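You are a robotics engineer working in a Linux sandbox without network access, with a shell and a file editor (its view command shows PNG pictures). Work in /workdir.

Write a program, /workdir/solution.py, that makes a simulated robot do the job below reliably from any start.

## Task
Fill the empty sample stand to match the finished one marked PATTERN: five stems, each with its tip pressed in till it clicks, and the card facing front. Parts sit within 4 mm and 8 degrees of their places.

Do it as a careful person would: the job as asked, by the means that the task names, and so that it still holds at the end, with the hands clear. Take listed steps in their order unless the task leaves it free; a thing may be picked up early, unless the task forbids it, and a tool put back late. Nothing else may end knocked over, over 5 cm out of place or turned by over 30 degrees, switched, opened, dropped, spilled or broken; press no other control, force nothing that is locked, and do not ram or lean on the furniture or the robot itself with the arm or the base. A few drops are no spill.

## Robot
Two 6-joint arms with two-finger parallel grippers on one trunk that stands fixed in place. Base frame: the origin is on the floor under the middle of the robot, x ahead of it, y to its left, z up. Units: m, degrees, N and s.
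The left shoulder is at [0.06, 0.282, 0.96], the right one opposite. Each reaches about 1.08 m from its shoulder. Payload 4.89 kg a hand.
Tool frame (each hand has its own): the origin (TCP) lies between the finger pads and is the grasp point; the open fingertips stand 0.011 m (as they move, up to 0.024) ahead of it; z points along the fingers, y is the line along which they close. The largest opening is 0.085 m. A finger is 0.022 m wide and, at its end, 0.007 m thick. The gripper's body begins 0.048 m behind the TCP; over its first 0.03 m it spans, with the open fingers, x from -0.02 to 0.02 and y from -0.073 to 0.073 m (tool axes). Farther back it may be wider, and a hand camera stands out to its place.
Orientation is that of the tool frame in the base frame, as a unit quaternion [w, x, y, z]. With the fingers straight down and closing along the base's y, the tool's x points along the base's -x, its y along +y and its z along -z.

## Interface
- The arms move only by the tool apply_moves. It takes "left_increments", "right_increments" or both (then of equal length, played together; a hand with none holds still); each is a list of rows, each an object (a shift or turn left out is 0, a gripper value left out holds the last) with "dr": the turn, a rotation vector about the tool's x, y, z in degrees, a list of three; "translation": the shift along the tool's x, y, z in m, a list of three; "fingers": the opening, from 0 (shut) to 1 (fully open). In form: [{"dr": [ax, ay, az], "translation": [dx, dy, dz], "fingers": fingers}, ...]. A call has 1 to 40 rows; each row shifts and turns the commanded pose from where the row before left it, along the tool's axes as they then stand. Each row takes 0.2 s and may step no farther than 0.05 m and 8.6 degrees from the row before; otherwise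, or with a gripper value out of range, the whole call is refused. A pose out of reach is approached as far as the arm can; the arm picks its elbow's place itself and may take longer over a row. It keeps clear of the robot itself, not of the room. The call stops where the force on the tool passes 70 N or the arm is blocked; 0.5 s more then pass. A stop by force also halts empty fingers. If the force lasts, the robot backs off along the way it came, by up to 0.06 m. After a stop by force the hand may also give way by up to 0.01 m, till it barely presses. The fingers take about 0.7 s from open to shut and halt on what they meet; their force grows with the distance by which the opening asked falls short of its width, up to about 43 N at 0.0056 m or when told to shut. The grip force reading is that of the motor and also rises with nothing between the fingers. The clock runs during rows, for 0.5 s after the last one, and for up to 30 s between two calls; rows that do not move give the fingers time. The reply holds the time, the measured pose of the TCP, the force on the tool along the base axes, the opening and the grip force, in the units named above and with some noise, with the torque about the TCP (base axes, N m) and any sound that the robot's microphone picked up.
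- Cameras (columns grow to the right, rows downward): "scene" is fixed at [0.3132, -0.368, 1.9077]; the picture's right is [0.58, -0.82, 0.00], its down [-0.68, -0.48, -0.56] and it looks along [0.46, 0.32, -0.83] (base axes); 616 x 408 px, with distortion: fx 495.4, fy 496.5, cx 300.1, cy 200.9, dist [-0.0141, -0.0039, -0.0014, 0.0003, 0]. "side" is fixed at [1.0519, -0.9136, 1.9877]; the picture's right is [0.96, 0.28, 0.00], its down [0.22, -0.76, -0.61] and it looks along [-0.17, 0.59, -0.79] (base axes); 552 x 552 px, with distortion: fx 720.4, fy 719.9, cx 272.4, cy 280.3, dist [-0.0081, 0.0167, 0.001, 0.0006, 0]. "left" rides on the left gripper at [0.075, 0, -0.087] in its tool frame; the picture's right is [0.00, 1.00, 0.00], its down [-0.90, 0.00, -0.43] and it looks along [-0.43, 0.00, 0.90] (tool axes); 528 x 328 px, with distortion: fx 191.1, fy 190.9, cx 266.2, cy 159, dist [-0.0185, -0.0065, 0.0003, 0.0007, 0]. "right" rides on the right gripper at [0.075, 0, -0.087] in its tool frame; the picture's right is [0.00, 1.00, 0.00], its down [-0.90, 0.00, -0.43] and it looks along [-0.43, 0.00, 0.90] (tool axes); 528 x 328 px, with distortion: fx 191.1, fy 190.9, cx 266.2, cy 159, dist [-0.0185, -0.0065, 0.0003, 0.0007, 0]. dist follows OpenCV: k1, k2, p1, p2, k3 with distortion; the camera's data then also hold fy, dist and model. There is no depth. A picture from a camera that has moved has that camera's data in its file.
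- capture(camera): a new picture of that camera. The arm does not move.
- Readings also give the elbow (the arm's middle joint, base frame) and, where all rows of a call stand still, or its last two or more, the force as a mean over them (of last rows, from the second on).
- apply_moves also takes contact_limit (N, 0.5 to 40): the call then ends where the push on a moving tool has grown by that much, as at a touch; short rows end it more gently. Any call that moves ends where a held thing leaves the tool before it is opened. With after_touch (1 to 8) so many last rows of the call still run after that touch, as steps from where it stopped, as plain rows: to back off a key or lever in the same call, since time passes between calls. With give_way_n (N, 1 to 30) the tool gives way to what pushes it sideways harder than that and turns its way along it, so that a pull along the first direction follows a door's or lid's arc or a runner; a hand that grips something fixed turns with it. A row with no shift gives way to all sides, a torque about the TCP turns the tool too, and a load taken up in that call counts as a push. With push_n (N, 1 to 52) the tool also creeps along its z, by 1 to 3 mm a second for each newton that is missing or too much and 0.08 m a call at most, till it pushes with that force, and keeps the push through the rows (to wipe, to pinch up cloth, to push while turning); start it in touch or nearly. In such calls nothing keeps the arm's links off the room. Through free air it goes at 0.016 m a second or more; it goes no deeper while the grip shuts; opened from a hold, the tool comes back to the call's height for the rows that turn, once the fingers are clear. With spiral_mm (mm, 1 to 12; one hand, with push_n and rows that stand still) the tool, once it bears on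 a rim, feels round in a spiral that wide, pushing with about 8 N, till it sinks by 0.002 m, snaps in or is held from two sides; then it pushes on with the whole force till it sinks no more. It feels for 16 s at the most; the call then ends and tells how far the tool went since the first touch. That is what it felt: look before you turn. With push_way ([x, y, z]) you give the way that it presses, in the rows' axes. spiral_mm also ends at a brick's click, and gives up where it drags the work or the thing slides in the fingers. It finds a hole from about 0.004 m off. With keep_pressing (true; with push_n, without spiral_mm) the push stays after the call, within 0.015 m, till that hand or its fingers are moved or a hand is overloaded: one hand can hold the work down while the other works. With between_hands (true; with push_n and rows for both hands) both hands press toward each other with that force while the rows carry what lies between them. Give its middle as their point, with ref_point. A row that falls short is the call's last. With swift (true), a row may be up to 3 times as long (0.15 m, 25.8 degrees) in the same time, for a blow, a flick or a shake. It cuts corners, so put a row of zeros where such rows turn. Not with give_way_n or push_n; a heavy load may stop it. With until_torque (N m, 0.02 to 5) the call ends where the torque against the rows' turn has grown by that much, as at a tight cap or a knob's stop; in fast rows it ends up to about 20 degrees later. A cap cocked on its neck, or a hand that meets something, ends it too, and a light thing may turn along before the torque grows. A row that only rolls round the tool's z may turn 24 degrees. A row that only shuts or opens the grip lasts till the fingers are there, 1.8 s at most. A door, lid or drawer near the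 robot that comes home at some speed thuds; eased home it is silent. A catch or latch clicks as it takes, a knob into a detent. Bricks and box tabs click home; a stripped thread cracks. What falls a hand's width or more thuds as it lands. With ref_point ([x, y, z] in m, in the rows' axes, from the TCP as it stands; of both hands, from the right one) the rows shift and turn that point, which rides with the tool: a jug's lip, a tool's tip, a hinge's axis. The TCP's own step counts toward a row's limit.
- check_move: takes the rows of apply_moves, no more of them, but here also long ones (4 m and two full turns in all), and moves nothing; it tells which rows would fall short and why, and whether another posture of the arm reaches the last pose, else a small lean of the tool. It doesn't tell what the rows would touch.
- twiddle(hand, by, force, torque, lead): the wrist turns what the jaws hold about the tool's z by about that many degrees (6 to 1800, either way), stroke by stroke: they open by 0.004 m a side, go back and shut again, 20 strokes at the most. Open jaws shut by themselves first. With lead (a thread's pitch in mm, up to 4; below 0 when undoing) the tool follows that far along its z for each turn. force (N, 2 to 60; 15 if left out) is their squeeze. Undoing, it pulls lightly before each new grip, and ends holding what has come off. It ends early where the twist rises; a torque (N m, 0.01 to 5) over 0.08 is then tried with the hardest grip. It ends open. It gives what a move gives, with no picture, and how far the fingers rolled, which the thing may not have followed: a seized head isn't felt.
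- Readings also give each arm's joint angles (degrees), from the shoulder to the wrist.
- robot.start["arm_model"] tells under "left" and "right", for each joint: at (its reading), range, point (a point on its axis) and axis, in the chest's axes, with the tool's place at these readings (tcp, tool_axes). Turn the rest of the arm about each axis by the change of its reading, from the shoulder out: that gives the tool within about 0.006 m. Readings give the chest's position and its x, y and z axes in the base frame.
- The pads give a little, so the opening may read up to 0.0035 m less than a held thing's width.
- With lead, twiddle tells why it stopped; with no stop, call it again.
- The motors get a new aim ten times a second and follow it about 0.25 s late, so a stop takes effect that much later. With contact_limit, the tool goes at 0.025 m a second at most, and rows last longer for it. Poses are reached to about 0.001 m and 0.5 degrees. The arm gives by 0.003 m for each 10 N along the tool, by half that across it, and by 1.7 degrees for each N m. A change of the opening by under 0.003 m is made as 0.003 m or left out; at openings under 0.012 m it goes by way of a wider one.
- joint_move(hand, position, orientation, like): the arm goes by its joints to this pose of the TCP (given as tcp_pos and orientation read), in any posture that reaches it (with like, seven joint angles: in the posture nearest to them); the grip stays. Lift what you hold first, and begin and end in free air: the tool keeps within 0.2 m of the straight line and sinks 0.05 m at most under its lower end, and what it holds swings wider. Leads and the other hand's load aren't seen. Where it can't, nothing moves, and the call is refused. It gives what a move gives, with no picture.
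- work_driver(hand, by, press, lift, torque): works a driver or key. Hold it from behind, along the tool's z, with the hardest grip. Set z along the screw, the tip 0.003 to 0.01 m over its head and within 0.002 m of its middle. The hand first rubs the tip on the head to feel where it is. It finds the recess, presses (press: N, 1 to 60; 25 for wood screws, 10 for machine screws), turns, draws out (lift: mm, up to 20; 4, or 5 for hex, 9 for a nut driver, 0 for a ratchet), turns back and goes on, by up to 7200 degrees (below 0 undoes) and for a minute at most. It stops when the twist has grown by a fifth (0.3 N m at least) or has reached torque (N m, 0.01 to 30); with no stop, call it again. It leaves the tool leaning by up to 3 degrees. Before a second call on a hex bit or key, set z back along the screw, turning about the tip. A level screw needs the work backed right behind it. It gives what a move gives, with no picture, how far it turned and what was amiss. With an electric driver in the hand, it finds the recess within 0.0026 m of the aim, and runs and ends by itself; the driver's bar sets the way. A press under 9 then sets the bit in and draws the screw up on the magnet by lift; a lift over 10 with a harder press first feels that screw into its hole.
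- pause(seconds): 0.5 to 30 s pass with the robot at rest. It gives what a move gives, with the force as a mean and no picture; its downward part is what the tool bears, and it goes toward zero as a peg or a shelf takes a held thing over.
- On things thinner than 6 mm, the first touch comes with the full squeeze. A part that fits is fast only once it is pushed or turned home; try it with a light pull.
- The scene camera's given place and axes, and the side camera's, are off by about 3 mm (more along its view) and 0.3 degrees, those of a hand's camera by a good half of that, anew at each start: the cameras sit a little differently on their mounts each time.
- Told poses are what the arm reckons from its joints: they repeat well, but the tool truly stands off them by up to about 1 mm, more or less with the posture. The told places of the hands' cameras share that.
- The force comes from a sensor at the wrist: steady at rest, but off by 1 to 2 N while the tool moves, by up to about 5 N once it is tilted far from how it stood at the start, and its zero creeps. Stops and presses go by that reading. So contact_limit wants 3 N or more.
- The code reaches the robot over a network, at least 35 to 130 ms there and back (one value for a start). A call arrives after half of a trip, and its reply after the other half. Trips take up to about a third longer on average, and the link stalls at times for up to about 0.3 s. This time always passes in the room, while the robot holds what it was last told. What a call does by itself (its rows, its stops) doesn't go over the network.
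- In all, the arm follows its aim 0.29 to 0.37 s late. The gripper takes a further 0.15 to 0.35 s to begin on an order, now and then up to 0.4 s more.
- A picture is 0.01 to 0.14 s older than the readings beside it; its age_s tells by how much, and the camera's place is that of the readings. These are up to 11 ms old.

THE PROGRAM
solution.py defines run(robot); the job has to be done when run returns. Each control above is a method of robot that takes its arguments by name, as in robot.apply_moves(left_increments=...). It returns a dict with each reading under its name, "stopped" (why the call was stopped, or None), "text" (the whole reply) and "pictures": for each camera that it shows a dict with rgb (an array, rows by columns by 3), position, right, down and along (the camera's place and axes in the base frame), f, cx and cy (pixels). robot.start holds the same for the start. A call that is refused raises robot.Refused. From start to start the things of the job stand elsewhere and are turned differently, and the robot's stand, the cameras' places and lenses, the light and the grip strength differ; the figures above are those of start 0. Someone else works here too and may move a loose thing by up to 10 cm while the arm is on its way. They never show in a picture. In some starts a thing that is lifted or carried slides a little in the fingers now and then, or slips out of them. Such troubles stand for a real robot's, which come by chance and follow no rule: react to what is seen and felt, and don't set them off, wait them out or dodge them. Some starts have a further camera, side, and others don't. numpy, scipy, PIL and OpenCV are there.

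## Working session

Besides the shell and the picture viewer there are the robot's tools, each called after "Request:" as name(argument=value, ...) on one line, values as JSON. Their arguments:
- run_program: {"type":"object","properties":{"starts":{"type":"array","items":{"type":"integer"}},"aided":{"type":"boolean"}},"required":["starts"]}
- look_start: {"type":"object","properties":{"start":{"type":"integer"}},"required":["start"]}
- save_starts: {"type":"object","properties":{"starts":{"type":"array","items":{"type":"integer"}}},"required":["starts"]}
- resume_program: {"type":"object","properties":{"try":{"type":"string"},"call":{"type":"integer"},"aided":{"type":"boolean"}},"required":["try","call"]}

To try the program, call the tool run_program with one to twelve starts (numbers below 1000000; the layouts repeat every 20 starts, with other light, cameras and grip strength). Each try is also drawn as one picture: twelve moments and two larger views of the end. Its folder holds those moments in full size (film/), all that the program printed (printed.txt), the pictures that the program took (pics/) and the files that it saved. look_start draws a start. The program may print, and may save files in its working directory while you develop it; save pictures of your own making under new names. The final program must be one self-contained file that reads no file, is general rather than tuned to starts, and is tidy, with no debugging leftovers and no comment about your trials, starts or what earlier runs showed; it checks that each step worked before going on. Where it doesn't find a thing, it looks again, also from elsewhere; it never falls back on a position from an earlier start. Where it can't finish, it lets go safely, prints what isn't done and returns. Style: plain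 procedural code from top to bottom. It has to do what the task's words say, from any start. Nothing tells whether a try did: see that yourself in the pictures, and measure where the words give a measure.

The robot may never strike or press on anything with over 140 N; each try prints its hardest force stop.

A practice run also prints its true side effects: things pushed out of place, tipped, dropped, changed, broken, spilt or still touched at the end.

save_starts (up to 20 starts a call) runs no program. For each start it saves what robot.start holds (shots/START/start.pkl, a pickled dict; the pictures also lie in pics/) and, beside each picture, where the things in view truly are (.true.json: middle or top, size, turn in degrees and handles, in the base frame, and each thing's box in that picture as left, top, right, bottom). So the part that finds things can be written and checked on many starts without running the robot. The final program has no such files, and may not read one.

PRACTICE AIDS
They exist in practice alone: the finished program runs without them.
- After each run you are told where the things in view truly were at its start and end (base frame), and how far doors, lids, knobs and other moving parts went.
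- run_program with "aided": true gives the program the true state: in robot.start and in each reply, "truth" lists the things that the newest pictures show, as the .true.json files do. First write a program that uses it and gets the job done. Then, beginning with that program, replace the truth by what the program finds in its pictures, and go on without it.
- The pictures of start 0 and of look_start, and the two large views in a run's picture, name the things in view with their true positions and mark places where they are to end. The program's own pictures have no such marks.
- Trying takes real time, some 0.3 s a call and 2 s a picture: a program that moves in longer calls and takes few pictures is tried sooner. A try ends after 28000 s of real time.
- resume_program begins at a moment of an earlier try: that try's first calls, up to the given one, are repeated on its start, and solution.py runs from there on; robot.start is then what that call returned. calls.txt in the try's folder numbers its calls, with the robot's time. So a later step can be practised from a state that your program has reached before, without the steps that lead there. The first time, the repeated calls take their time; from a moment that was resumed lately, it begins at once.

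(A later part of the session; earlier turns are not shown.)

```bash
cd /workdir; cat src/p3*.py
```

```text
# ---------------------------------------------------------------- the things on the bench
# Colours are relative to the bench's top; sizes are in mm.

BLACK, YELLOW, MAROON = (0.22, 0.22, 0.22), (1.0, 0.82, 0.25), (0.6, 0.28, 0.38)
CREAM, GREY, WHITE = (1.09, 1.08, 0.98), (0.72, 0.74, 0.76), (0.85, 0.83, 0.77)
PINK, BLUE, GOLD, GREEN = (0.8, 0.47, 0.53), (0.22, 0.37, 0.58), (0.68, 0.52, 0.2), (0.26, 0.48, 0.3)
RED, BROWN, BRASS = (0.62, 0.16, 0.15), (0.4, 0.26, 0.18), (0.53, 0.43, 0.19)
STEEL, FLOCK, SOOT = (0.5, 0.51, 0.51), (0.72, 0.72, 0.69), (0.11, 0.11, 0.11)


def rod(grip, lie, *pieces):
    """A round part made of pieces (colour, (height, radius), ...), measured from its foot.

    grip is the height at which it is held, lie the angle of its axis when it lies on its side."""
    rings = np.array([(h / 1000, np.interp(h, *np.transpose(profile)) / 1000, *colour)
                      for colour, *profile in pieces
                      for h in np.arange(profile[0][0] + 0.75, profile[-1][0], 1.5)])
    heights, radii = rings[:, 0], rings[:, 1]
    return SimpleNamespace(bodies=[lathe(*profile) for _, *profile in pieces], heights=heights, radii=radii,
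                           colours=rings[:, 2:], length=pieces[-1][-1][0] / 1000, grip=grip / 1000, lie=lie,
                           rest=max(radii * np.sin(np.radians(lie)) - heights * np.cos(np.radians(lie))))


SHANK = (WHITE, (0, 1.0), (0.8, 1.5), (6, 1.5))
STEMS = {name + " stem": rod(44, 92, (colour, (0, 9), (19, 9)), (colour, (19, 3.2), (54, 3.2)))
         for name, colour in dict(pink=PINK, white=WHITE, blue=BLUE, gold=GOLD, green=GREEN).items()}
TIPS = {
    "lip brush": rod(16, 87, SHANK, (BRASS, (6, 3.5), (19, 3.7)),
                     (BROWN, (19, 3.7), (23, 4.5), (27, 4.2), (31, 2.8), (36, 0.4))),
    "mascara brush": rod(18, 94, SHANK, (SOOT, (6, 3), (11, 3)), (SOOT, (11, 4.5), (36, 3))),
    "silicone tip": rod(14, 104, SHANK, (RED, (6, 3), (9, 5.2), (12, 6), (17, 5.7), (24, 3.4), (31, 0.5))),
    "flocked tip": rod(20, 91, SHANK, (FLOCK, (6, 3), (18, 4.8), (22, 4.8), (27, 3.8), (31, 2), (32, 0.8))),
    "steel ball tip": rod(20, 77, SHANK, (STEEL, (6, 3), (14, 3)),
                          (STEEL, *[(20 - 6 * np.cos(a), 6 * np.sin(a)) for a in np.linspace(0.1, 3.1, 12)])),
}
RODS = {**STEMS, **TIPS}

SOCKETS = block([-14], np.arange(2, -3, -1) * 42, [8])
STEM_HOLES = block([0], np.arange(2, -3, -1) * 46, [7])
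TIP_HOLES = block([-35], np.arange(2, -3, -1) * 42, [8])
TIP_SEAT = 0.048 * UP
STAND_SLOT, BOARD_SLOT = np.array([0.022, 0, 0.019]), np.array([0.04, 0, 0.014])

CARD = block((-1, -0.9), (-95, 95), (0, 88))
LEANING_CARD = np.vstack([CARD, block((-5, 6), (-96, 96), [89])])
SHAPES = {"card": [CARD], **{name: part.bodies for name, part in RODS.items()}}
LABEL = block((-72, -36), (-60, 60), [0])
MAT = (0.93, 0.93, 0.93)
STAND_BOXES = [((-35, 35), (-110, 110), 19.5), ((14, 30), (-101.5, 101.5), 31)]
BOXES = {"pattern": STAND_BOXES, "stand": STAND_BOXES, "stem board": [((-25, 25), (-115, 115), 12)],
         "tip board": [((-55, 55), (-110, 110), 14), ((32, 48), (-101.5, 101.5), 30)]}


def rim(x, y, z):
    """Points round the front and the ends of a rectangle."""
    return np.vstack([block([-x], span(y, 4), [z]), block(span(x, 4), (-y, y), [z])])


# Each look is a list of (colours, tint tolerance, weight, points of one height).
VIVID = [PINK, BLUE, GOLD, GREEN]
CARD_BAND = [MAROON, (0.58, 0.44, 0.49), (0.78, 0.6, 0.66)]
CARD_FACE = [(0.7, 0.62, 0.65), (1.0, 0.91, 0.93)]
LOOKS = {
    "pattern": [([BLACK], 0.12, 1, block(span(28, 4), span(104, 4), [19])),
                ([YELLOW], 0.12, 2, block(span(8, 4) - 53, span(32, 4), [0])),
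                ([BLACK], 0.12, -1, rim(45, 122, 10))],
    "stand": [([BLACK], 0.12, 1, block(span(32, 4), span(108, 4), [12])),
              ([BLACK], 0.12, -1, rim(46, 122, 0))],
    "tip board": [(CARD_BAND, 0.02, 1, block(span(4, 4) + 40, span(92, 4), [93])),
                  (CARD_BAND, 0.02, -1, block(span(4, 4) + 40, (-114, -110, -106, 106, 110, 114), [93])),
                  (CARD_FACE, 0.012, 1, block([40], span(92, 4), [45])),
                  (CARD_FACE, 0.012, -1, block(span(8, 4) + 16, span(92, 4), [14])),
                  ([GREY], 0.02, 0.5, block(span(40, 4) - 10, span(104, 4), [14])),
                  ([GREY], 0.02, -0.5, rim(68, 126, 0))],
    "stem board": [([CREAM], 0.015, 1, block((-21, -17, 17, 21), span(112, 4), [12])),
                   ([CREAM], 0.015, -1, rim(36, 126, 6)),
                   (VIVID, 0.05, 1, block(span(4, 4), np.add.outer(span(92, 46), span(4, 4)).ravel(), [22])),
                   (VIVID, 0.05, -1, block((-18, 0, 18), span(92, 46)[1:] - 23, [22]))],
}


# ---------------------------------------------------------------- finding the stands and boards

def best_spot(pics, look, taken, near, reach):
    """The spot whose colours best match a look, near a point and off the spots already taken."""
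    xs, ys = near[0] + span(min(reach, 0.3) + 0.15, 0.004), near[1] + span(reach + 0.15, 0.004)
    maps = []
    for colours, tint, _, points in look:
        cells = grid(xs, ys, [BENCH + points[0, 2]]).reshape(len(xs), len(ys), 3)
        total, seen = 0.0, 1e-3
        for pic in pics:
            pixels = project(pic, cells)
            weight = (sample(pic.mask, pixels) > 0.99) * nearness(pic, cells)
            image = sample(blur(pic.image, 0.7), pixels)
            total = total + weight * np.max([likeness(image, c, tint=tint) for c in colours], 0)
            seen = seen + weight
        maps.append(np.float32(total / seen))
    centres = grid(xs, ys, [0])
    free = (abs(centres[:, :2] - near[:2]) < [min(reach, 0.3), reach]).all(1)
    for spot in taken:
        free &= distance(centres, [prism(spot, (-55, 55), (-150, 150), 0)]) > 0
    best = (-np.inf, None)
    for yaw in span(45, 3):
        score = 0
        for (_, _, weight, points), likely in zip(look, maps):
            kernel = np.zeros((81, 81), np.float32)
            cells = np.round(points @ turn(UP, yaw).T / 0.004).astype(int) + 40
            np.add.at(kernel, (cells[:, 0], cells[:, 1]), weight / len(points))
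            score = score + cv2.filter2D(likely, -1, kernel, borderType=cv2.BORDER_CONSTANT).ravel() * free
        best = max(best, (score.max(), (*centres[score.argmax(), :2], yaw)))
    return np.array(best[1]), best[0]


def card_pose(name, spot):
    """The pose of a card that stands in the slot of that stand or board."""
    pose = on_bench(spot)
    return carry(pose, BOARD_SLOT if name == "tip board" else STAND_SLOT), pose[1]


def bodies_of(cell, name, spot):
    """The boxes that a stand or board is made of, and its card if it has one."""
    cards = [carry(card_pose(name, spot), CARD)] if name in ("pattern", cell.card_in) else []
    return [carry(on_bench(spot), block(x, y, (0, top))) for x, y, top in BOXES[name]] + cards


def fit_spot(cell, pics, name, guess, reach=0.008):
    """Fit a stand or board to the edges near a guess.  Returns its spot and the fit's support."""
    shifts = grid(span(reach, 0.001), span(reach, 0.001), [0])
    yaws = span(4, 1)
    scores = [edge_scores(pics, bodies_of(cell, name, guess + [0, 0, yaw]), shifts) for yaw in yaws]
    i, j = np.unravel_index(np.argmax(scores), np.shape(scores))
    return fit(pics, lambda spot, _: bodies_of(cell, name, spot), guess + shifts[j] + [0, 0, yaws[i]],
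               (0.002, 0.002, 1.5), reaches=(2, 1.5, 1.5))


# ---------------------------------------------------------------- finding stems and tips

def rod_bodies(name, foot, axis):
    return [carry((foot, turn(swing(UP, axis))), body) for body in RODS[name].bodies]


def place(foot, axis=UP, score=1.0, nest=None):
    """Where a stem or tip is; nest is the number of the hole in which it stands, if any."""
    return SimpleNamespace(foot=foot, axis=axis, score=score, nest=nest)


def middle_of(name, found):
    return found.foot + found.axis * RODS[name].length / 2


def lean_of(found):
    return np.degrees(np.arccos(np.clip(found.axis[2], -1, 1)))


def direction(headings, leans):
    headings, leans = np.radians(np.broadcast_arrays(headings, leans))
    return np.stack([np.cos(headings) * np.sin(leans), np.sin(headings) * np.sin(leans), np.cos(leans)], -1)


def match(pics, name, feet, axes, above=0.0):
    """How well a stem or tip shows at each of the places: its own colours, standing out all round.

    Only what is more than "above" from its foot counts."""
    part, axes = RODS[name], np.broadcast_to(axes, feet.shape)[:, None]
    heights, radii = np.r_[part.heights, -0.003, part.length + 0.003], np.r_[part.radii, 0.003, 0.003]
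    centres = feet[:, None] + heights[:, None] * axes
    total, weights = np.zeros((2, len(feet), len(part.radii)))
    for pic in pics:
        if not sample(pic.mask, project(pic, centres[::5, ::4])).any():
            continue
        sideways = np.cross(axes, centres - pic.eye)
        far, wide = np.linalg.norm(centres - pic.eye, axis=-1), np.linalg.norm(sideways, axis=-1) + 1e-9
        middle = project(pic, centres)
        across = project(pic, centres + sideways * (radii / wide)[..., None]) - middle
        beyond = across * (1 + 1.8 / (np.linalg.norm(across, axis=-1, keepdims=True) + 1e-9))
        inside = sample(pic.image, np.array([middle + 0.45 * across, middle - 0.45 * across]))
        outside = sample(pic.image, np.array([middle + beyond, middle - beyond]))
        ridge = np.sqrt(np.maximum(((outside - inside).prod(0)).sum(-1), 0))[:, :-2]
        body, ends = inside.mean(0)[:, :-2], inside.mean(0)[:, -2:]
        lit = 1 + 0.35 * np.maximum(np.cross(axes, sideways)[:, :-2, 2:] / wide[:, :-2, None], 0)
        shown = likeness(body, lit * part.colours, tint=0.07) * np.tanh(ridge / 0.15)
        apart = np.linalg.norm(ends - np.average(body, 1, part.radii)[:, None], axis=-1).mean(1)
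        shown *= 0.5 + 0.5 * np.minimum(apart / (ridge.mean(1) + 0.02), 1)[:, None]
        seen = sample(pic.mask, np.array([middle + beyond, middle, middle - beyond])).min(0) > 0.99
        weight = (seen * (wide / far) ** 2 * (0.25 / far) ** 3)[:, :-2]
        total, weights = total + shown * weight, weights + weight
    shares = np.sqrt(part.radii) * (part.heights > above)
    covered = np.minimum(weights / 0.15, 1) * shares
    return (covered * total / (weights + 1e-9)).sum(1) / np.maximum(covered.sum(1), 0.75 * shares.sum())


def cover_scores(view, name, pose, shifts):
    """For each shift of a stem or tip, the square mm of change that it covers, less those where it would show."""
    part, axis = RODS[name], pose[1][:, 2]
    across = np.multiply.outer(np.outer((-0.6, 0, 0.6), part.radii), unit(np.cross(axis, pose[0] - view.eye)))
    pixels = project(view, pose[0] + part.heights[:, None] * axis + across + shifts[:, None, None])
    changed = np.tanh((np.linalg.norm(sample(view.image, pixels), axis=-1) / 0.1) ** 2)
    missing = (1 - changed) * (1 - likeness(sample(view.backdrop, pixels), 0.8 * part.colours, 0.4, 0.05))
    return (sample(view.mask, pixels) * (changed - missing) * np.minimum(part.radii, 0.003) * 1000).sum((1, 2))


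def standing_score(pics, name, foot, above=0.0):
    steps = span(0.003, 0.0015)
    return match(pics, name, foot + grid(steps, steps, [0]), UP, above).max()


def assign(pics, names, feet):
    """Give each of the parts its own one of the places where they may stand: {name: (index, score)}."""
    table = np.array([[standing_score(pics, name, foot) for foot in feet] for name in names])
    return {list(names)[i]: (j, table[i, j]) for i, j in zip(*linear_sum_assignment(-table))}


def holes(cell, name, points):
    return carry(on_bench(cell.spots[name]), points)


def nests(cell, name):
    """Where such a part can stand: in the five holes of its board, then at the five places of the stand."""
    board = holes(cell, "stem board", STEM_HOLES) if name in STEMS else holes(cell, "tip board", TIP_HOLES)
    return np.vstack([board, holes(cell, "stand", SOCKETS) + TIP_SEAT * (name in TIPS)])


def in_nest(cell, pics, name, nest):
    foot = nests(cell, name)[nest]
    return place(foot, UP, standing_score(pics, name, foot, 0.022 * (name in STEMS and nest > 4)), nest)


def ground(cell, points):
    """Height of the bench, board or stand under each point."""
    levels = np.full(len(points), BENCH)
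    for name, spot in cell.spots.items():
        inside = distance(points * [1, 1, 0], [prism(spot, *BOXES[name][0])]) < 0
        levels[inside] = BENCH + BOXES[name][0][2] / 1000
    return levels


def level_under(cell, point):
    return ground(cell, point[None])[0]


def ground_grid(cell, xs, ys):
    points = grid(xs, ys, [0])
    return points + np.outer(ground(cell, points), UP)


def lying(name, points, headings):
    """Feet and axes of a part that lies flat with its middle over these points of the ground."""
    part, axes = RODS[name], direction(headings, RODS[name].lie)
    return points + part.rest * UP - axes * [1, 1, 0] * part.length / 2, axes


def probe(image, spots):
    """Look up pixels that are given as complex numbers."""
    return sample(image, np.ascontiguousarray(spots, np.complex64).view(np.float32).reshape(*spots.shape, 2))


def edge_across(view, spots, normals):
    """How clearly an edge with these normals shows at the spots, and whether the spots are in sight."""
    grain, doubled = probe(view.grain, spots), normals * normals
    return grain[..., 0] * doubled.real + grain[..., 1] * doubled.imag, grain[..., 2]


def glance(views, name, feet, axes):
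    """A quick score for many places of a part: edges along its sides and at its ends, its colours between.

    The steel ball shows best by its glint, the mascara brush on a black stand by its white shank."""
    part, total, weights = RODS[name], 0.0, 0.0
    rings = np.linspace(1, len(part.heights) - 2, 9).round().astype(int)
    colours, which = np.unique(part.colours[rings], axis=0, return_inverse=True)
    heights = np.float32(np.r_[part.heights[rings], 0, part.length, part.grip, 0.0035])
    radii, end_radii = np.float32(part.radii[rings]), np.float32([-part.radii[0], part.radii[-1]])
    for view in views:
        foot, axis = np.float32([feet - view.eye, np.broadcast_to(axes, feet.shape)] @ view.axes.T)
        x, y, depth = (foot[:, k, None] + heights * axis[:, k, None] for k in range(3))
        scale = view.raw["f"] / depth
        centres = (x + 1j * y) * scale + (99.5 + 99.5j)
        way = centres[:, 8:9] - centres[:, :1] + 1e-6
        way /= abs(way)
        (left, seen_left), (right, seen_right) = (
            edge_across(view, centres[:, :9] + side * way * radii * scale[:, :9], 1j * way) for side in (1j, -1j))
        ends = np.prod(edge_across(view, centres[:, 9:11] + way * abs(axis[:, 2:]) * scale[:, 9:11] * end_radii, way), 0)
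        alike = np.float32(np.dstack([likeness(view.image, 1.2 * colour, 0.45, 0.08) for colour in colours]))
        colour = probe(alike, centres[:, :9]).reshape(len(feet), 9, -1)[:, np.arange(9), which.ravel()]
        seen, sides = seen_left * seen_right, (left + right + 2 * np.minimum(left, right)) / 4
        score = (seen * (sides + 0.3) * colour).mean(1) + 0.15 * ends.sum(1) * colour.mean(1)
        if name == "steel ball tip":
            score += 0.9 * probe(view.glints, centres[:, 11]) * seen[:, 6]
        if name == "mascara brush":
            score += 0.6 * probe(view.dots, centres[:, 12]) * colour.mean(1)
        total, weights = total + score, weights + seen.mean(1)
    return total / np.maximum(weights, 0.7 * len(views))


def best_few(views, name, feet, axes, count, careful=False):
    scores = glance(views, name, feet, axes) + (match(views, name, feet, axes) if careful else 0)
    order = np.argsort(-scores)[:count]
    return feet[order], np.broadcast_to(axes, feet.shape)[order]


def both_ways(views, name, feet, axes):
    """The best of these places, and the best of those that point the other way."""
    feet, axes = best_few(views, name, *best_few(views, name, feet, axes, 300), 300, True)
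    ahead = axes @ axes[0] > 0
    back = (feet + RODS[name].length * axes, -axes) if ahead.all() else (feet[~ahead], axes[~ahead])
    return [(some[:20], ways[:20]) for some, ways in ((feet[ahead], axes[ahead]), back)]


def lying_places(cell, views, name, point):
    """Many likely places for a part that lies flat near a point, the best in the first view first."""
    steps, headings = span(0.012 + 0.4 * RODS[name].length, 0.002), np.arange(0, 360, 6)
    points = ground_grid(cell, point[0] + steps, point[1] + steps)
    feet, axes = lying(name, np.repeat(points, len(headings), 0), np.tile(headings, len(points)))
    return best_few(views[:1], name, feet, axes, 3000)


def leaning_places(views, name, feet, axes):
    """Two places for a leaning part that looks in the first view as it would in the given places.

    A sweep along the line of sight is followed by a random search that closes in."""
    half, random, places = RODS[name].length / 2, np.random.default_rng(0), []
    nearer, leans = grid(np.arange(-0.012, 0.03, 0.003), span(55, 11) + 90).T
    middles = (feet + half * axes)[:, None] + nearer[:, None] * unit(views[0].eye - feet[0])
    axes = direction(bearing(axes.T)[:, None], leans)
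    for feet, axes in both_ways(views, name, (middles - half * axes).reshape(-1, 3), axes.reshape(-1, 3)):
        for spread in (1, 0.7, 0.5, 0.35):
            parents = np.arange(400) % len(feet)
            noise = spread * random.normal(size=(2, 400, 3)) * (np.arange(400) >= len(feet))[:, None]
            middles, axes = (feet + half * axes)[parents] + 0.002 * noise[0], axes[parents] + 0.12 * noise[1]
            axes /= np.linalg.norm(axes, axis=1, keepdims=True)
            feet, axes = best_few(views, name, middles - half * axes, axes, 20)
        places.append(place(feet[0], axes[0]))
    return places


def hunt(cell, views, name, point):
    """Rough places for a part near a point: those where it is at rest on the ground, and those where it leans."""
    feet, axes = lying_places(cell, views, name, point)
    resting = [place(some[0], ways[0]) for some, ways in both_ways(views, name, feet, axes)]
    steps = span(0.025, 0.001)
    resting.append(place(best_few(views, name, ground_grid(cell, point[0] + steps, point[1] + steps), UP, 1)[0][0]))
    resting += [place(foot) for foot in nests(cell, name) if np.hypot(*(foot - point)[:2]) < 0.02]
    return resting, leaning_places(views, name, feet[:300:2], axes[:300:2])


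def settle(views, name, found, free=False):
    """Fit a part closely to the edges of the close-ups; unless it is free, its height and lean are kept."""
    def placed(numbers):
        axis = direction(*numbers[3:])
        return numbers[:3] - axis * RODS[name].length / 2, axis

    middle, facing = middle_of(name, found), bearing(found.axis)
    along, across, turns = (0.007, 0.001, span(4, 4)) if len(views) > 1 else (0.009, 0.006, span(12, 4))
    if lean_of(found) == 0:
        along, across, turns = 0.003, 0.003, [0]
    shifts = grid(span(along, 0.001), span(across, 0.001), [0])
    shifts = shifts @ [found.axis if free else heading(facing), heading(facing + 90), UP]
    trials = [np.r_[middle, facing + angle, lean_of(found)] for angle in turns]
    scores = [agreement(views, rod_bodies(name, foot, axis), shifts) + match(views, name, foot + shifts, axis) / 2
              for foot, axis in map(placed, trials)]
    i, j = np.unravel_index(np.argmax(scores), np.shape(scores))
    numbers, _ = fit(views, lambda n, _: rod_bodies(name, *placed(n)), trials[i] + np.r_[shifts[j], 0, 0],
                     (0.001, 0.001, 0.002 if free else 1e-6, 3, 5 if free else 0.01), (2, 1.5, 1.5), 0.05)
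    foot, axis = placed(numbers)
    looks = glance(views, name, foot[None], axis) + match(views, name, foot[None], axis)
    return place(foot, axis, (agreement(views, rod_bodies(name, foot, axis), np.zeros((1, 3))) + looks / 2)[0])


def at_rest(cell, name, found):
    """The place, set exactly upright, into a hole or flat on the ground if it is nearly so."""
    middle = middle_of(name, found)
    if lean_of(found) < 8:
        foot = middle - UP * RODS[name].length / 2
        gaps = np.linalg.norm((nests(cell, name) - foot) * [1, 1, 0.4], axis=1)
        if gaps.min() < 0.006:
            return place(nests(cell, name)[gaps.argmin()], UP, found.score, gaps.argmin())
        return place(foot, UP, found.score)
    flat = place(*lying(name, np.r_[middle[:2], level_under(cell, middle)], bearing(found.axis)), found.score)
    nearly = abs(lean_of(found) - RODS[name].lie) < 12 and abs(middle_of(name, flat) - middle)[2] < 0.003
    return flat if nearly else found


def identify(cell, views, name, point):
    """The best fit of a part near a point.

    It counts against a fit if it leans on nothing, runs on like an edge, or lies among the fixtures."""
    resting, leaning = hunt(cell, views, name, point)
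    fits = [settle(views, name, found) for found in resting]
    for found in (settle(views, name, found, True) for found in leaning):
        spine = np.linspace(found.foot, found.foot + RODS[name].length * found.axis, 8)
        found.score -= 0.12 if distance(spine, standing_things(cell)).min() < 0.012 else 0.35
        fits.append(found)
    for found in fits:
        slid = found.foot + np.outer((-0.8, 0.8), RODS[name].length * found.axis)
        found.score -= max(glance(views, name, slid, found.axis).max() - 0.18, 0)
        found.score -= np.clip(15 * (middle_of(name, found)[0] - cell.area[1] + 0.005), 0, 0.55)
    return at_rest(cell, name, max(fits, key=lambda found: found.score))


def screened(pics, bodies, margin=2):
    """The pictures with whatever these bodies cover left out."""
    return [SimpleNamespace(**{**vars(pic), "mask": pic.mask * open_view(pic, bodies, margin)}) for pic in pics]


def known_parts(cell):
    """Bodies that cover the parts already found, those of the pattern, and the cards."""
    feet = holes(cell, "pattern", SOCKETS)
    shown = [(name, feet[index] + TIP_SEAT * (name in TIPS), UP) for name, index in cell.sockets.items()]
    shown += [(name, found.foot, found.axis) for name, found in cell.parts.items()]
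    cards = [carry(card_pose(name, cell.spots[name]), LEANING_CARD) for name in ("pattern", cell.card_in) if name]
    return [body for part in shown for body in rod_bodies(*part)] + cards


def bare_bench(cell, pic, area):
    """Mask of the pixels that show an area of the bench itself."""
    covers = [body for name, spot in cell.spots.items() for body in bodies_of(cell, name, spot)]
    covers += known_parts(cell) + [holes(cell, "pattern", LABEL)]
    tiles = [grid(area[:2], (y, y + 0.051), [BENCH]) for y in np.arange(*area[2:], 0.05)]
    return pic.mask * open_view(pic, covers) * cv2.erode(1 - open_view(pic, tiles, 0), np.ones((3, 3)))


def measure_area(cell, pics):
    """Find the strip of bare bench between the front edge and the fixtures at the back."""
    front, back, right, left = cell.area
    wider = front - 0.06, back + 0.06, right, left
    xs, ys = np.arange(*wider[:2], 0.002), np.arange(right + 0.15, left - 0.1, 0.004)
    cells = grid(xs, ys, [BENCH]).reshape(len(xs), len(ys), 3)
    total, weights = 0.0, 1e-3
    for pic in pics:
        pixels = project(pic, cells)
        weight = (sample(bare_bench(cell, pic, wider), pixels) > 0.99) * nearness(pic, cells)
        total = total + weight * likeness(sample(pic.image, pixels), MAT, 0.2, 0.05)
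        weights = weights + weight
    bare = xs[total.sum(1) / weights.sum(1) > 0.65]
    cell.area = (bare[0] - 0.035, bare[-1], right, left) if len(bare) > 100 else (front - 0.035, back, right, left)


def scenery(cell, pic):
    """The picture as a record of what belongs to the room: all but the bare bench of the work area."""
    return SimpleNamespace(**{**vars(pic), "mask": 1 - bare_bench(cell, pic, cell.area)})


def specks(cell, pics, records, count):
    """The points of the ground where something small stands out most that is not in the records.

    Each record is an earlier picture from the place of the one that it goes with."""
    front, back, right, left = cell.area
    xs, ys = np.arange(front, back + 0.06, 0.0015), np.arange(right - 0.08, left + 0.08, 0.0015)
    points = ground_grid(cell, xs, ys).reshape(len(xs), len(ys), 3)
    cells, near, total, weights = points + 0.005 * UP, np.ones((3, 3)), 0.0, 0.3
    for pic, record in zip(pics, records):
        pixels, old_pixels = project(pic, cells), project(record, cells)
        plain = cv2.medianBlur(np.uint8(np.clip(pic.image * 160, 0, 255)), 21) / np.float32(160)
        now, then = sample(blur(pic.image, 0.8), pixels), sample(blur(record.image, 0.8), old_pixels)
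        then *= np.median((pic.image + 0.05) / (record.image + 0.05), axis=(0, 1))
        change = np.linalg.norm(now - np.clip(now, cv2.erode(then, near), cv2.dilate(then, near)), axis=-1)
        odd = np.minimum(np.linalg.norm(now - sample(plain, pixels), axis=-1),
                         change + (sample(record.mask, old_pixels) < 0.5) * (xs < back + 0.005)[:, None])
        weight = (sample(pic.mask, pixels) > 0.99) * nearness(pic, cells)
        total, weights = total + weight * np.sqrt(odd), weights + weight
    strength = blur(np.float32(total / weights), 2.5)
    peaks = np.flatnonzero(strength == cv2.dilate(strength, np.ones((17, 17))))
    peaks = peaks[np.argsort(-strength.ravel()[peaks])[:count]]
    return list(zip(strength.ravel()[peaks], points.reshape(-1, 3)[peaks]))


def suspects(cell, pics, records, names):
    """Points where these parts may be, each with a score, the likeliest first."""
    pics, scored = screened(pics, known_parts(cell)), []
    for strength, point in specks(cell, pics, records, 14):
        near = sorted(pics, key=lambda pic: -nearness(pic, point) * sample(pic.mask, project(pic, point)))
        views = [close_up(pic, point) for pic in near[:3]]
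        places = {name: best_few(views, name, *lying_places(cell, views, name, point), 100) for name in names}
        looks = max((glance(views, name, *places[name]) + match(views, name, *places[name])).max() for name in names)
        scored.append((strength + looks / 2, point))
    for name, nest in itertools.product(names, range(10)):
        found = in_nest(cell, pics, name, nest)
        scored.append((2 * found.score, found.foot + 0.011 * UP))
    return sorted(scored, key=lambda entry: -entry[0])


def card_shows(pics, pose, shifts=np.zeros((1, 3))):
    """For each shift of the card from this pose, how well the dark band along the top of its front shows."""
    points = carry(pose, block([-1], span(88, 8), (71, 75, 79, 83, 86))) + shifts[:, None]
    total, weights = 0.0, 1e-3
    for pic in pics:
        pixels, square = project(pic, points), (points - pic.eye) @ pose[1][:, 0]
        weight = (sample(pic.mask, pixels) > 0.99) * nearness(pic, points) * np.maximum(square, 0) ** 2
        total, weights = total + weight * likeness(sample(pic.image, pixels), MAROON, tint=0.03), weights + weight
    return (total / weights).mean(1)
```

```bash
cd /workdir; cat src/p4*.py
```

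```text
# ---------------------------------------------------------------- planning

HOVER_OPENING = 0.05
WATCH_OPENING = 0.02
RAISED = 0.045


def bounding(spot, body):
    """The prism round a body, square to a spot."""
    points = local(on_bench(spot), body) * 1000
    low, high = points.min(0), points.max(0)
    return prism(spot, (low[0], high[0]), (low[1], high[1]), high[2])


def standing_things(cell, skip=()):
    """Prisms round the stands, the boards, the cards and the parts."""
    prisms = [prism(cell.spots["pattern"], (-23, -5), (-93, 93), 98)]
    for name, spot in cell.spots.items():
        count = 3 if name == "pattern" or "card" not in skip else 2
        prisms += [bounding(spot, body) for body in bodies_of(cell, name, spot)[:count]]
    for name, found in cell.parts.items():
        if name not in skip:
            prisms += [bounding((*found.foot[:2], bearing(found.axis)), body)
                       for body in rod_bodies(name, found.foot, found.axis)]
    return prisms


def obstacles(cell, skip=(), level=BENCH):
    """Whatever stands higher than a level, with fences for the fixtures round the work area.

    The rear fence makes room for a skipped part that lies beyond it."""
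    front, back, right, left = cell.area
    back = max([back] + [middle_of(name, cell.parts[name])[0] + 0.025 for name in skip if name in cell.parts])
    fences = [prism((back, 0, 0), (0, 500), (-900, 900), 50), prism((back, 0, 0), (35, 500), (-900, 900), 110),
              prism((front, left, 0), (0, 500), (60, 500), 50), prism((front, right, 0), (0, 500), (-500, -60), 50)]
    return [box for box in fences + standing_things(cell, skip) if box[-1] > level + 0.002]


def hands_for(point):
    return sorted(SIDE, key=lambda hand: -SIDE[hand] * (point[1] - 0.03))


def arm_points(hand, pose, width):
    """Points on the gripper and round the wrist."""
    ball = 0.06 * grid(*[(-1, 0, 1)] * 3) / np.sqrt(2)
    return np.vstack([carry(pose, hand_points(width)), *(centre + ball for centre in posture(hand, pose)[1])])


def viewpoint(cell, hand, target, options, skip=(), other_arm=None):
    """The hand's pose for the first of the options that gives a free view of a target.

    An option is the line of sight and the way of the fingers, each (azimuth, tilt), and the distance.
    While parts are lost, the hand keeps above anything that they may be."""
    prisms, screens = obstacles(cell, skip), standing_things(cell, skip)
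    prisms.append(prism((0, 0, 0), (0, 2000), (-2000, 2000), 0 if other_arm else 62))
    if not other_arm:
        prisms.append(prism(cell.spots["stand"], (-23, -5), (-93, 93), 92))
    for line, fingers, reach in options:
        sight, axes, away = tool(*line)[:, 2], tool(*fingers), np.arange(0.008, reach, 0.004)
        pose = target - reach * sight - axes @ cell.mounts[hand][0], axes
        if not posture(hand, pose):
            continue
        if (distance(target - np.outer(away, sight), screens) < np.minimum(away / 5, 0.006)).any():
            continue
        if clearance(hand, pose, hand_points(WATCH_OPENING), prisms) < 0.015:
            continue
        if other_arm and other_arm.query(arm_points(hand, pose, WATCH_OPENING), 1, 0, 2, 0.03)[0].min() < 0.02:
            continue
        return pose
    return None


def close_views(lines, reaches=(0.17, 0.2, 0.24)):
    """Options for viewpoint along these lines of sight, such that the fingers don't hide the target."""
    ways = [(azimuth, tilt) for azimuth in (0, 45, -45, 90, -90) for tilt in (0, 20, -20, 35, -35, 50)]
    for reach, line, fingers in itertools.product(reaches, lines, ways):
        x, y, z = tool(*line)[:, 2] @ tool(*fingers)
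        if -0.45 * z < x < 0.1 * z and abs(y) < 0.7 * z:
            yield line, fingers, reach


def lies(found):
    return found.axis[2] < 0.8


def floor_for(cell, name, height):
    """How far down the fingers may go at a height along a part: to the ground, or a little under one that leans."""
    found = cell.parts[name]
    centre = found.foot + height * found.axis
    return max(level_under(cell, centre), centre[2] - 0.009 if lies(found) else BENCH)


def gripping(pose, grip, width, endwise=False):
    """A way to take a thing: the hand's pose, the thing's pose in the shut hand, and the opening before."""
    return SimpleNamespace(pose=pose, grip=grip, width=width, endwise=endwise, hand=None, handy=True)


def standing_grips(cell, name, hand):
    """Slanting grips, as deep as the room over the ground allows."""
    found, part = cell.parts[name], RODS[name]
    centre, lean = found.foot + part.grip * found.axis, turn(swing(UP, found.axis))
    room = centre[2] - floor_for(cell, name, part.grip) - 0.0015
    for tilt in (40, 45, 34, 50, 25) if name in TIPS else (38, 45, 30, 52, 20, 10):
        sin, cos = np.sin(np.radians(tilt)), np.cos(np.radians(tilt))
        deep = np.clip((room - 0.011 * sin) / cos, 0.004, 0.007)
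        between_pads = [max(0.011 - (room - deep * cos) / sin, -0.002), 0, 0.024 - deep]
        for azimuth in -SIDE[hand] * np.array([0, 15, -15, 30, -30, 45, -45, 60, -60, 80, -80]):
            axes = lean @ tool(azimuth, tilt)
            pose = centre - axes @ between_pads, axes
            yield gripping(pose, compose(inverse(pose), (found.foot, lean @ turn(UP, azimuth))), 0.024)


def lying_grip(cell, name, height, tilt, skew, flip=1, slide=0.0, least=0.0):
    """A grip at a height along a part, with the corners of the pads right under it.

    A part that is taken a little askew turns square as the fingers shut; one taken by its ends does not."""
    found, part = cell.parts[name], RODS[name]
    azimuth, endwise = bearing(found.axis) + 90 - 90 * flip, abs(skew) > 50
    axes = tool(azimuth + skew, flip * tilt)
    x, y, _ = (np.outer(part.heights - height, found.axis * [1, 1, 0]) @ tool(azimuth + skew, 0)).T
    thick = 2 * (abs(y) + part.radii * np.cos(np.radians(skew)))[abs(x) < 0.016].max()
    corner = [0.011 * np.sign(flip * tilt) + slide, 0, finger_end(thick if endwise else 0)]
    floor = np.r_[(found.foot + height * found.axis)[:2], floor_for(cell, name, height) + 0.001]
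    shut = axes if endwise else tool(azimuth, flip * tilt)
    attitude = turn(UP, azimuth) @ turn([0, 1, 0], flip * lean_of(found))
    grip = compose(inverse((floor - shut @ corner, shut)), (found.foot, attitude))
    return gripping((floor - axes @ corner, axes), grip, round(max(thick + 0.008, least), 3), endwise)


def card_grips(cell, hand):
    card = card_pose(cell.card_in, cell.spots[cell.card_in])
    for tilt, along in ((0, 0), (15, 0), (25, 0.02), (35, 0.02), (35, 0.05), (45, 0.05), (50, 0.075), (60, 0.08)):
        for flip in (1, -1):
            axes = tool(cell.spots[cell.card_in][2] - flip * SIDE[hand] * 90, flip * tilt)
            pose = carry(card, [0, SIDE[hand] * along, 0.078]) - axes @ [0, 0, 0.012], axes
            yield gripping(pose, compose(inverse(pose), card), 0.02)


def goal_of(cell, name, turned=0):
    """The pose in which a thing is to end; stems and tips may be turned about their axes."""
    if name == "card":
        return card_pose(cell.card_to, cell.spots[cell.card_to])
    socket = holes(cell, "stand", SOCKETS[cell.sockets[name]])
    return socket + TIP_SEAT * (name in TIPS), turn(UP, cell.spots["stand"][2] + turned)


def at_goal(cell, name):
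    return name in cell.parts and cell.parts[name].nest == 5 + cell.sockets[name]


def stem_for(cell, tip):
    return next(name for name in STEMS if cell.sockets[name] == cell.sockets[tip])


def riders(cell, name):
    """The tip that is pressed into this stem, if there is one."""
    return [tip for tip in cell.pressed if stem_for(cell, tip) == name]


def partners(cell, name):
    return [name, stem_for(cell, name)] if name in TIPS else [name, *riders(cell, name)]


def imagined(cell, gone=(), **parts):
    """The cell as it would be with some parts gone and others in new places."""
    kept = {name: found for name, found in cell.parts.items() if name not in gone}
    return SimpleNamespace(**{**vars(cell), "parts": {**kept, **parts}})


def depth_of(name):
    """How far a thing goes in."""
    return 0.006 if name in TIPS else 0.012


def plan_put(cell, name, hand, grip):
    """How the thing is turned to suit the hand, and the pose from which the other hand watches."""
    yaw, side = cell.spots["stand"][2], SIDE[hand]
    skip = partners(cell, name)
    prisms = obstacles(cell, skip)
    for turned in (0,) if name == "card" else (45, 35, 55, 25, 15, 0, -15):
        goal = goal_of(cell, name, -side * turned)
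        pose = compose(goal, inverse(grip))
        column = [shifted(pose, rise * UP) for rise in np.linspace(0, depth_of(name) + RAISED, 3)]
        if not all(posture(hand, stage) for stage in column):
            continue
        if clearance(hand, pose, hand_points(0.022), prisms) < (0.002 if name == "card" else 0.004):
            continue
        other_arm = cKDTree(np.vstack([arm_points(hand, stage, 0.022) for stage in column]))
        if name == "card":
            options = [((yaw + side * off, 50), (yaw + side * (off - 20), 45), reach)
                       for reach in (0.2, 0.23, 0.26, 0.3) for off in (10, 25, 40)]
        else:
            slopes = (70, 62) if name in TIPS else (55, 62)
            options = [((yaw + side * (apart - turned), slope), (yaw + side * (apart - turned - aside), slope - slant), reach)
                       for reach in (0.13, 0.15, 0.18, 0.22) for slope in slopes for apart in (100, 85, 70)
                       for aside, slant in ((25, 5), (38, 5), (30, 15)) if apart - turned <= 70]
        target = goal[0] + (0.04 if name == "card" else depth_of(name)) * UP
        view = viewpoint(cell, OTHER[hand], target, options, skip, other_arm)
        if view:
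            return -side * turned, view
    return None


def plan_pick(cell, name):
    """A hand and a grip with which the thing can go straight to its place."""
    found = cell.parts.get(name)
    prisms = obstacles(cell, [name, *riders(cell, name)], floor_for(cell, name, RODS[name].grip) if found else BENCH)
    for hand in hands_for(found.foot if found else cell.spots[cell.card_in]):
        if name == "card":
            grips = card_grips(cell, hand)
        elif lies(found):
            grips = (lying_grip(cell, name, RODS[name].grip, angle - lean_of(found), skew, least=0.022)
                     for skew in (0, 6, -6, 12, -12) for angle in (44, 40, 48, 36, 52))
        else:
            grips = standing_grips(cell, name, hand)
        hopeless = []
        for plan in grips:
            if any(np.allclose(plan.grip[1], axes) for axes in hopeless):
                continue
            if clearance(hand, plan.pose, hand_points(plan.width), prisms) < 0.004:
                continue
            if plan_put(cell, name, hand, plan.grip):
                plan.hand = hand
                return plan
            hopeless.append(plan.grip[1])
    return None


def plan_rescue(cell, name):
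    """The handiest grip with which an awkwardly placed part can be moved elsewhere.

    Tight grips are risked only once the card is out of the way; after each miss the choice varies."""
    part = RODS[name]
    around = functools.cache(lambda height: obstacles(cell, [name, *riders(cell, name)], floor_for(cell, name, height)))
    heights = [(part.grip, 0), (part.grip - 0.007, 0.3), (part.grip + 0.006, 0.4)] + [(0.01, 0.2)] * (name in STEMS)
    options = [(cost + abs(tilt) / 50 + abs(skew) / 40, height, tilt, skew, 0) for height, cost in heights
               for tilt in span(45, 15) for skew in span(45, 15)]
    options += [(1.5 + abs(tilt) / 60 + 40 * abs(slide), part.length / 2, tilt, 90, slide)
                for tilt in span(30, 15) for slide in span(0.007, 0.0035)]
    best, merit, random = None, -np.inf, np.random.default_rng(len(cell.misses))
    for hand, flip, (cost, height, tilt, skew, slide) in itertools.product(SIDE, (1, -1), options):
        cost += 0.2 * hands_for(cell.parts[name].foot).index(hand) + random.uniform(0, 0.2 * len(cell.misses))
        if 2 - cost > merit:
            plan = lying_grip(cell, name, height, tilt, skew, flip, slide)
            room = clearance(hand, plan.pose, hand_points(plan.width), around(height))
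            if room > (-0.002 if cell.card_in == "stand" else 0.002) and 400 * min(room, 0.005) - cost > merit:
                best, merit = plan, 400 * min(room, 0.005) - cost
                best.hand, best.handy = hand, room > 0.002 and not plan.endwise
    return best


def in_the_way(cell, name):
    """The fewest stems that have to leave the stand before a part among them can be taken."""
    middle = middle_of(name, cell.parts[name])
    near = sorted((stem for stem in STEMS if at_goal(cell, stem)),
                  key=lambda stem: np.linalg.norm(cell.parts[stem].foot - middle))
    plans = [plan_rescue(imagined(cell, [part for stem in near[:count] for part in partners(cell, stem)]), name)
             for count in range(4)]
    costs = [count + 2.5 * (not plan.handy) if plan else np.inf for count, plan in enumerate(plans)]
    return near[:np.argmin(costs)]


def plan_lay(cell, upright):
    """The hand's pose that puts the held part on a free patch of the bench, and that patch.

    Unless it is to stand upright it is laid as flat as may be, and if possible so that it can go
    straight to its place from there."""
    name, hand, grip = cell.held.name, cell.held.hand, cell.held.grip
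    prisms, (front, back, right, left), stand = obstacles(cell), cell.area, cell.spots["stand"]
    prisms += [prism(patch * [1, 1, 0], (-10, 10), (-10, 10), 90) for patch in cell.patches[-3:]]
    points = grid(np.arange(front + 0.09, back - 0.08, 0.02), np.arange(right + 0.1, left - 0.1, 0.02), [BENCH])
    room = np.minimum(distance(points, prisms), 0.06) - 0.03 * abs(points[:, 1] - stand[1] + 0.12)
    room -= upright * 0.3 * np.maximum(0.2 - abs(points[:, 1] - stand[1]), 0)
    thing = carry(grip, np.vstack(SHAPES[name]))
    shape = np.vstack([hand_points(0.012), thing])
    choice = None
    for share in (1, 0.7, 0.4, 0)[:1 if upright else 4]:
        for point, azimuth in itertools.product(points[np.argsort(-room)[:24]], (45, -45, 80, -80, 135, -135, 0)):
            axis = tool(azimuth, 0) @ grip[1][:, 2]
            wanted = UP if upright else direction(bearing(axis), RODS[name].lie)
            axes = turn(swing(axis, wanted), share) @ tool(azimuth, 0)
            middle = axes @ (thing.min(0) + thing.max(0)) / 2
            pose = point - np.r_[middle[:2], (shape @ axes[2]).min()], axes
            if min(clearance(hand, pose, hand_points(0.05), prisms), distance(carry(pose, thing), prisms).min()) > 0.008:
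                laid = place(point) if upright else place(*lying(name, point, bearing(axis)))
                if share < 1 or name == "card" or plan_pick(imagined(cell, **{name: laid}), name):
                    return pose, point
                choice = choice or (pose, point)
        if choice:
            return choice
    raise Setback(f"there is no room to put the {name} down")
```

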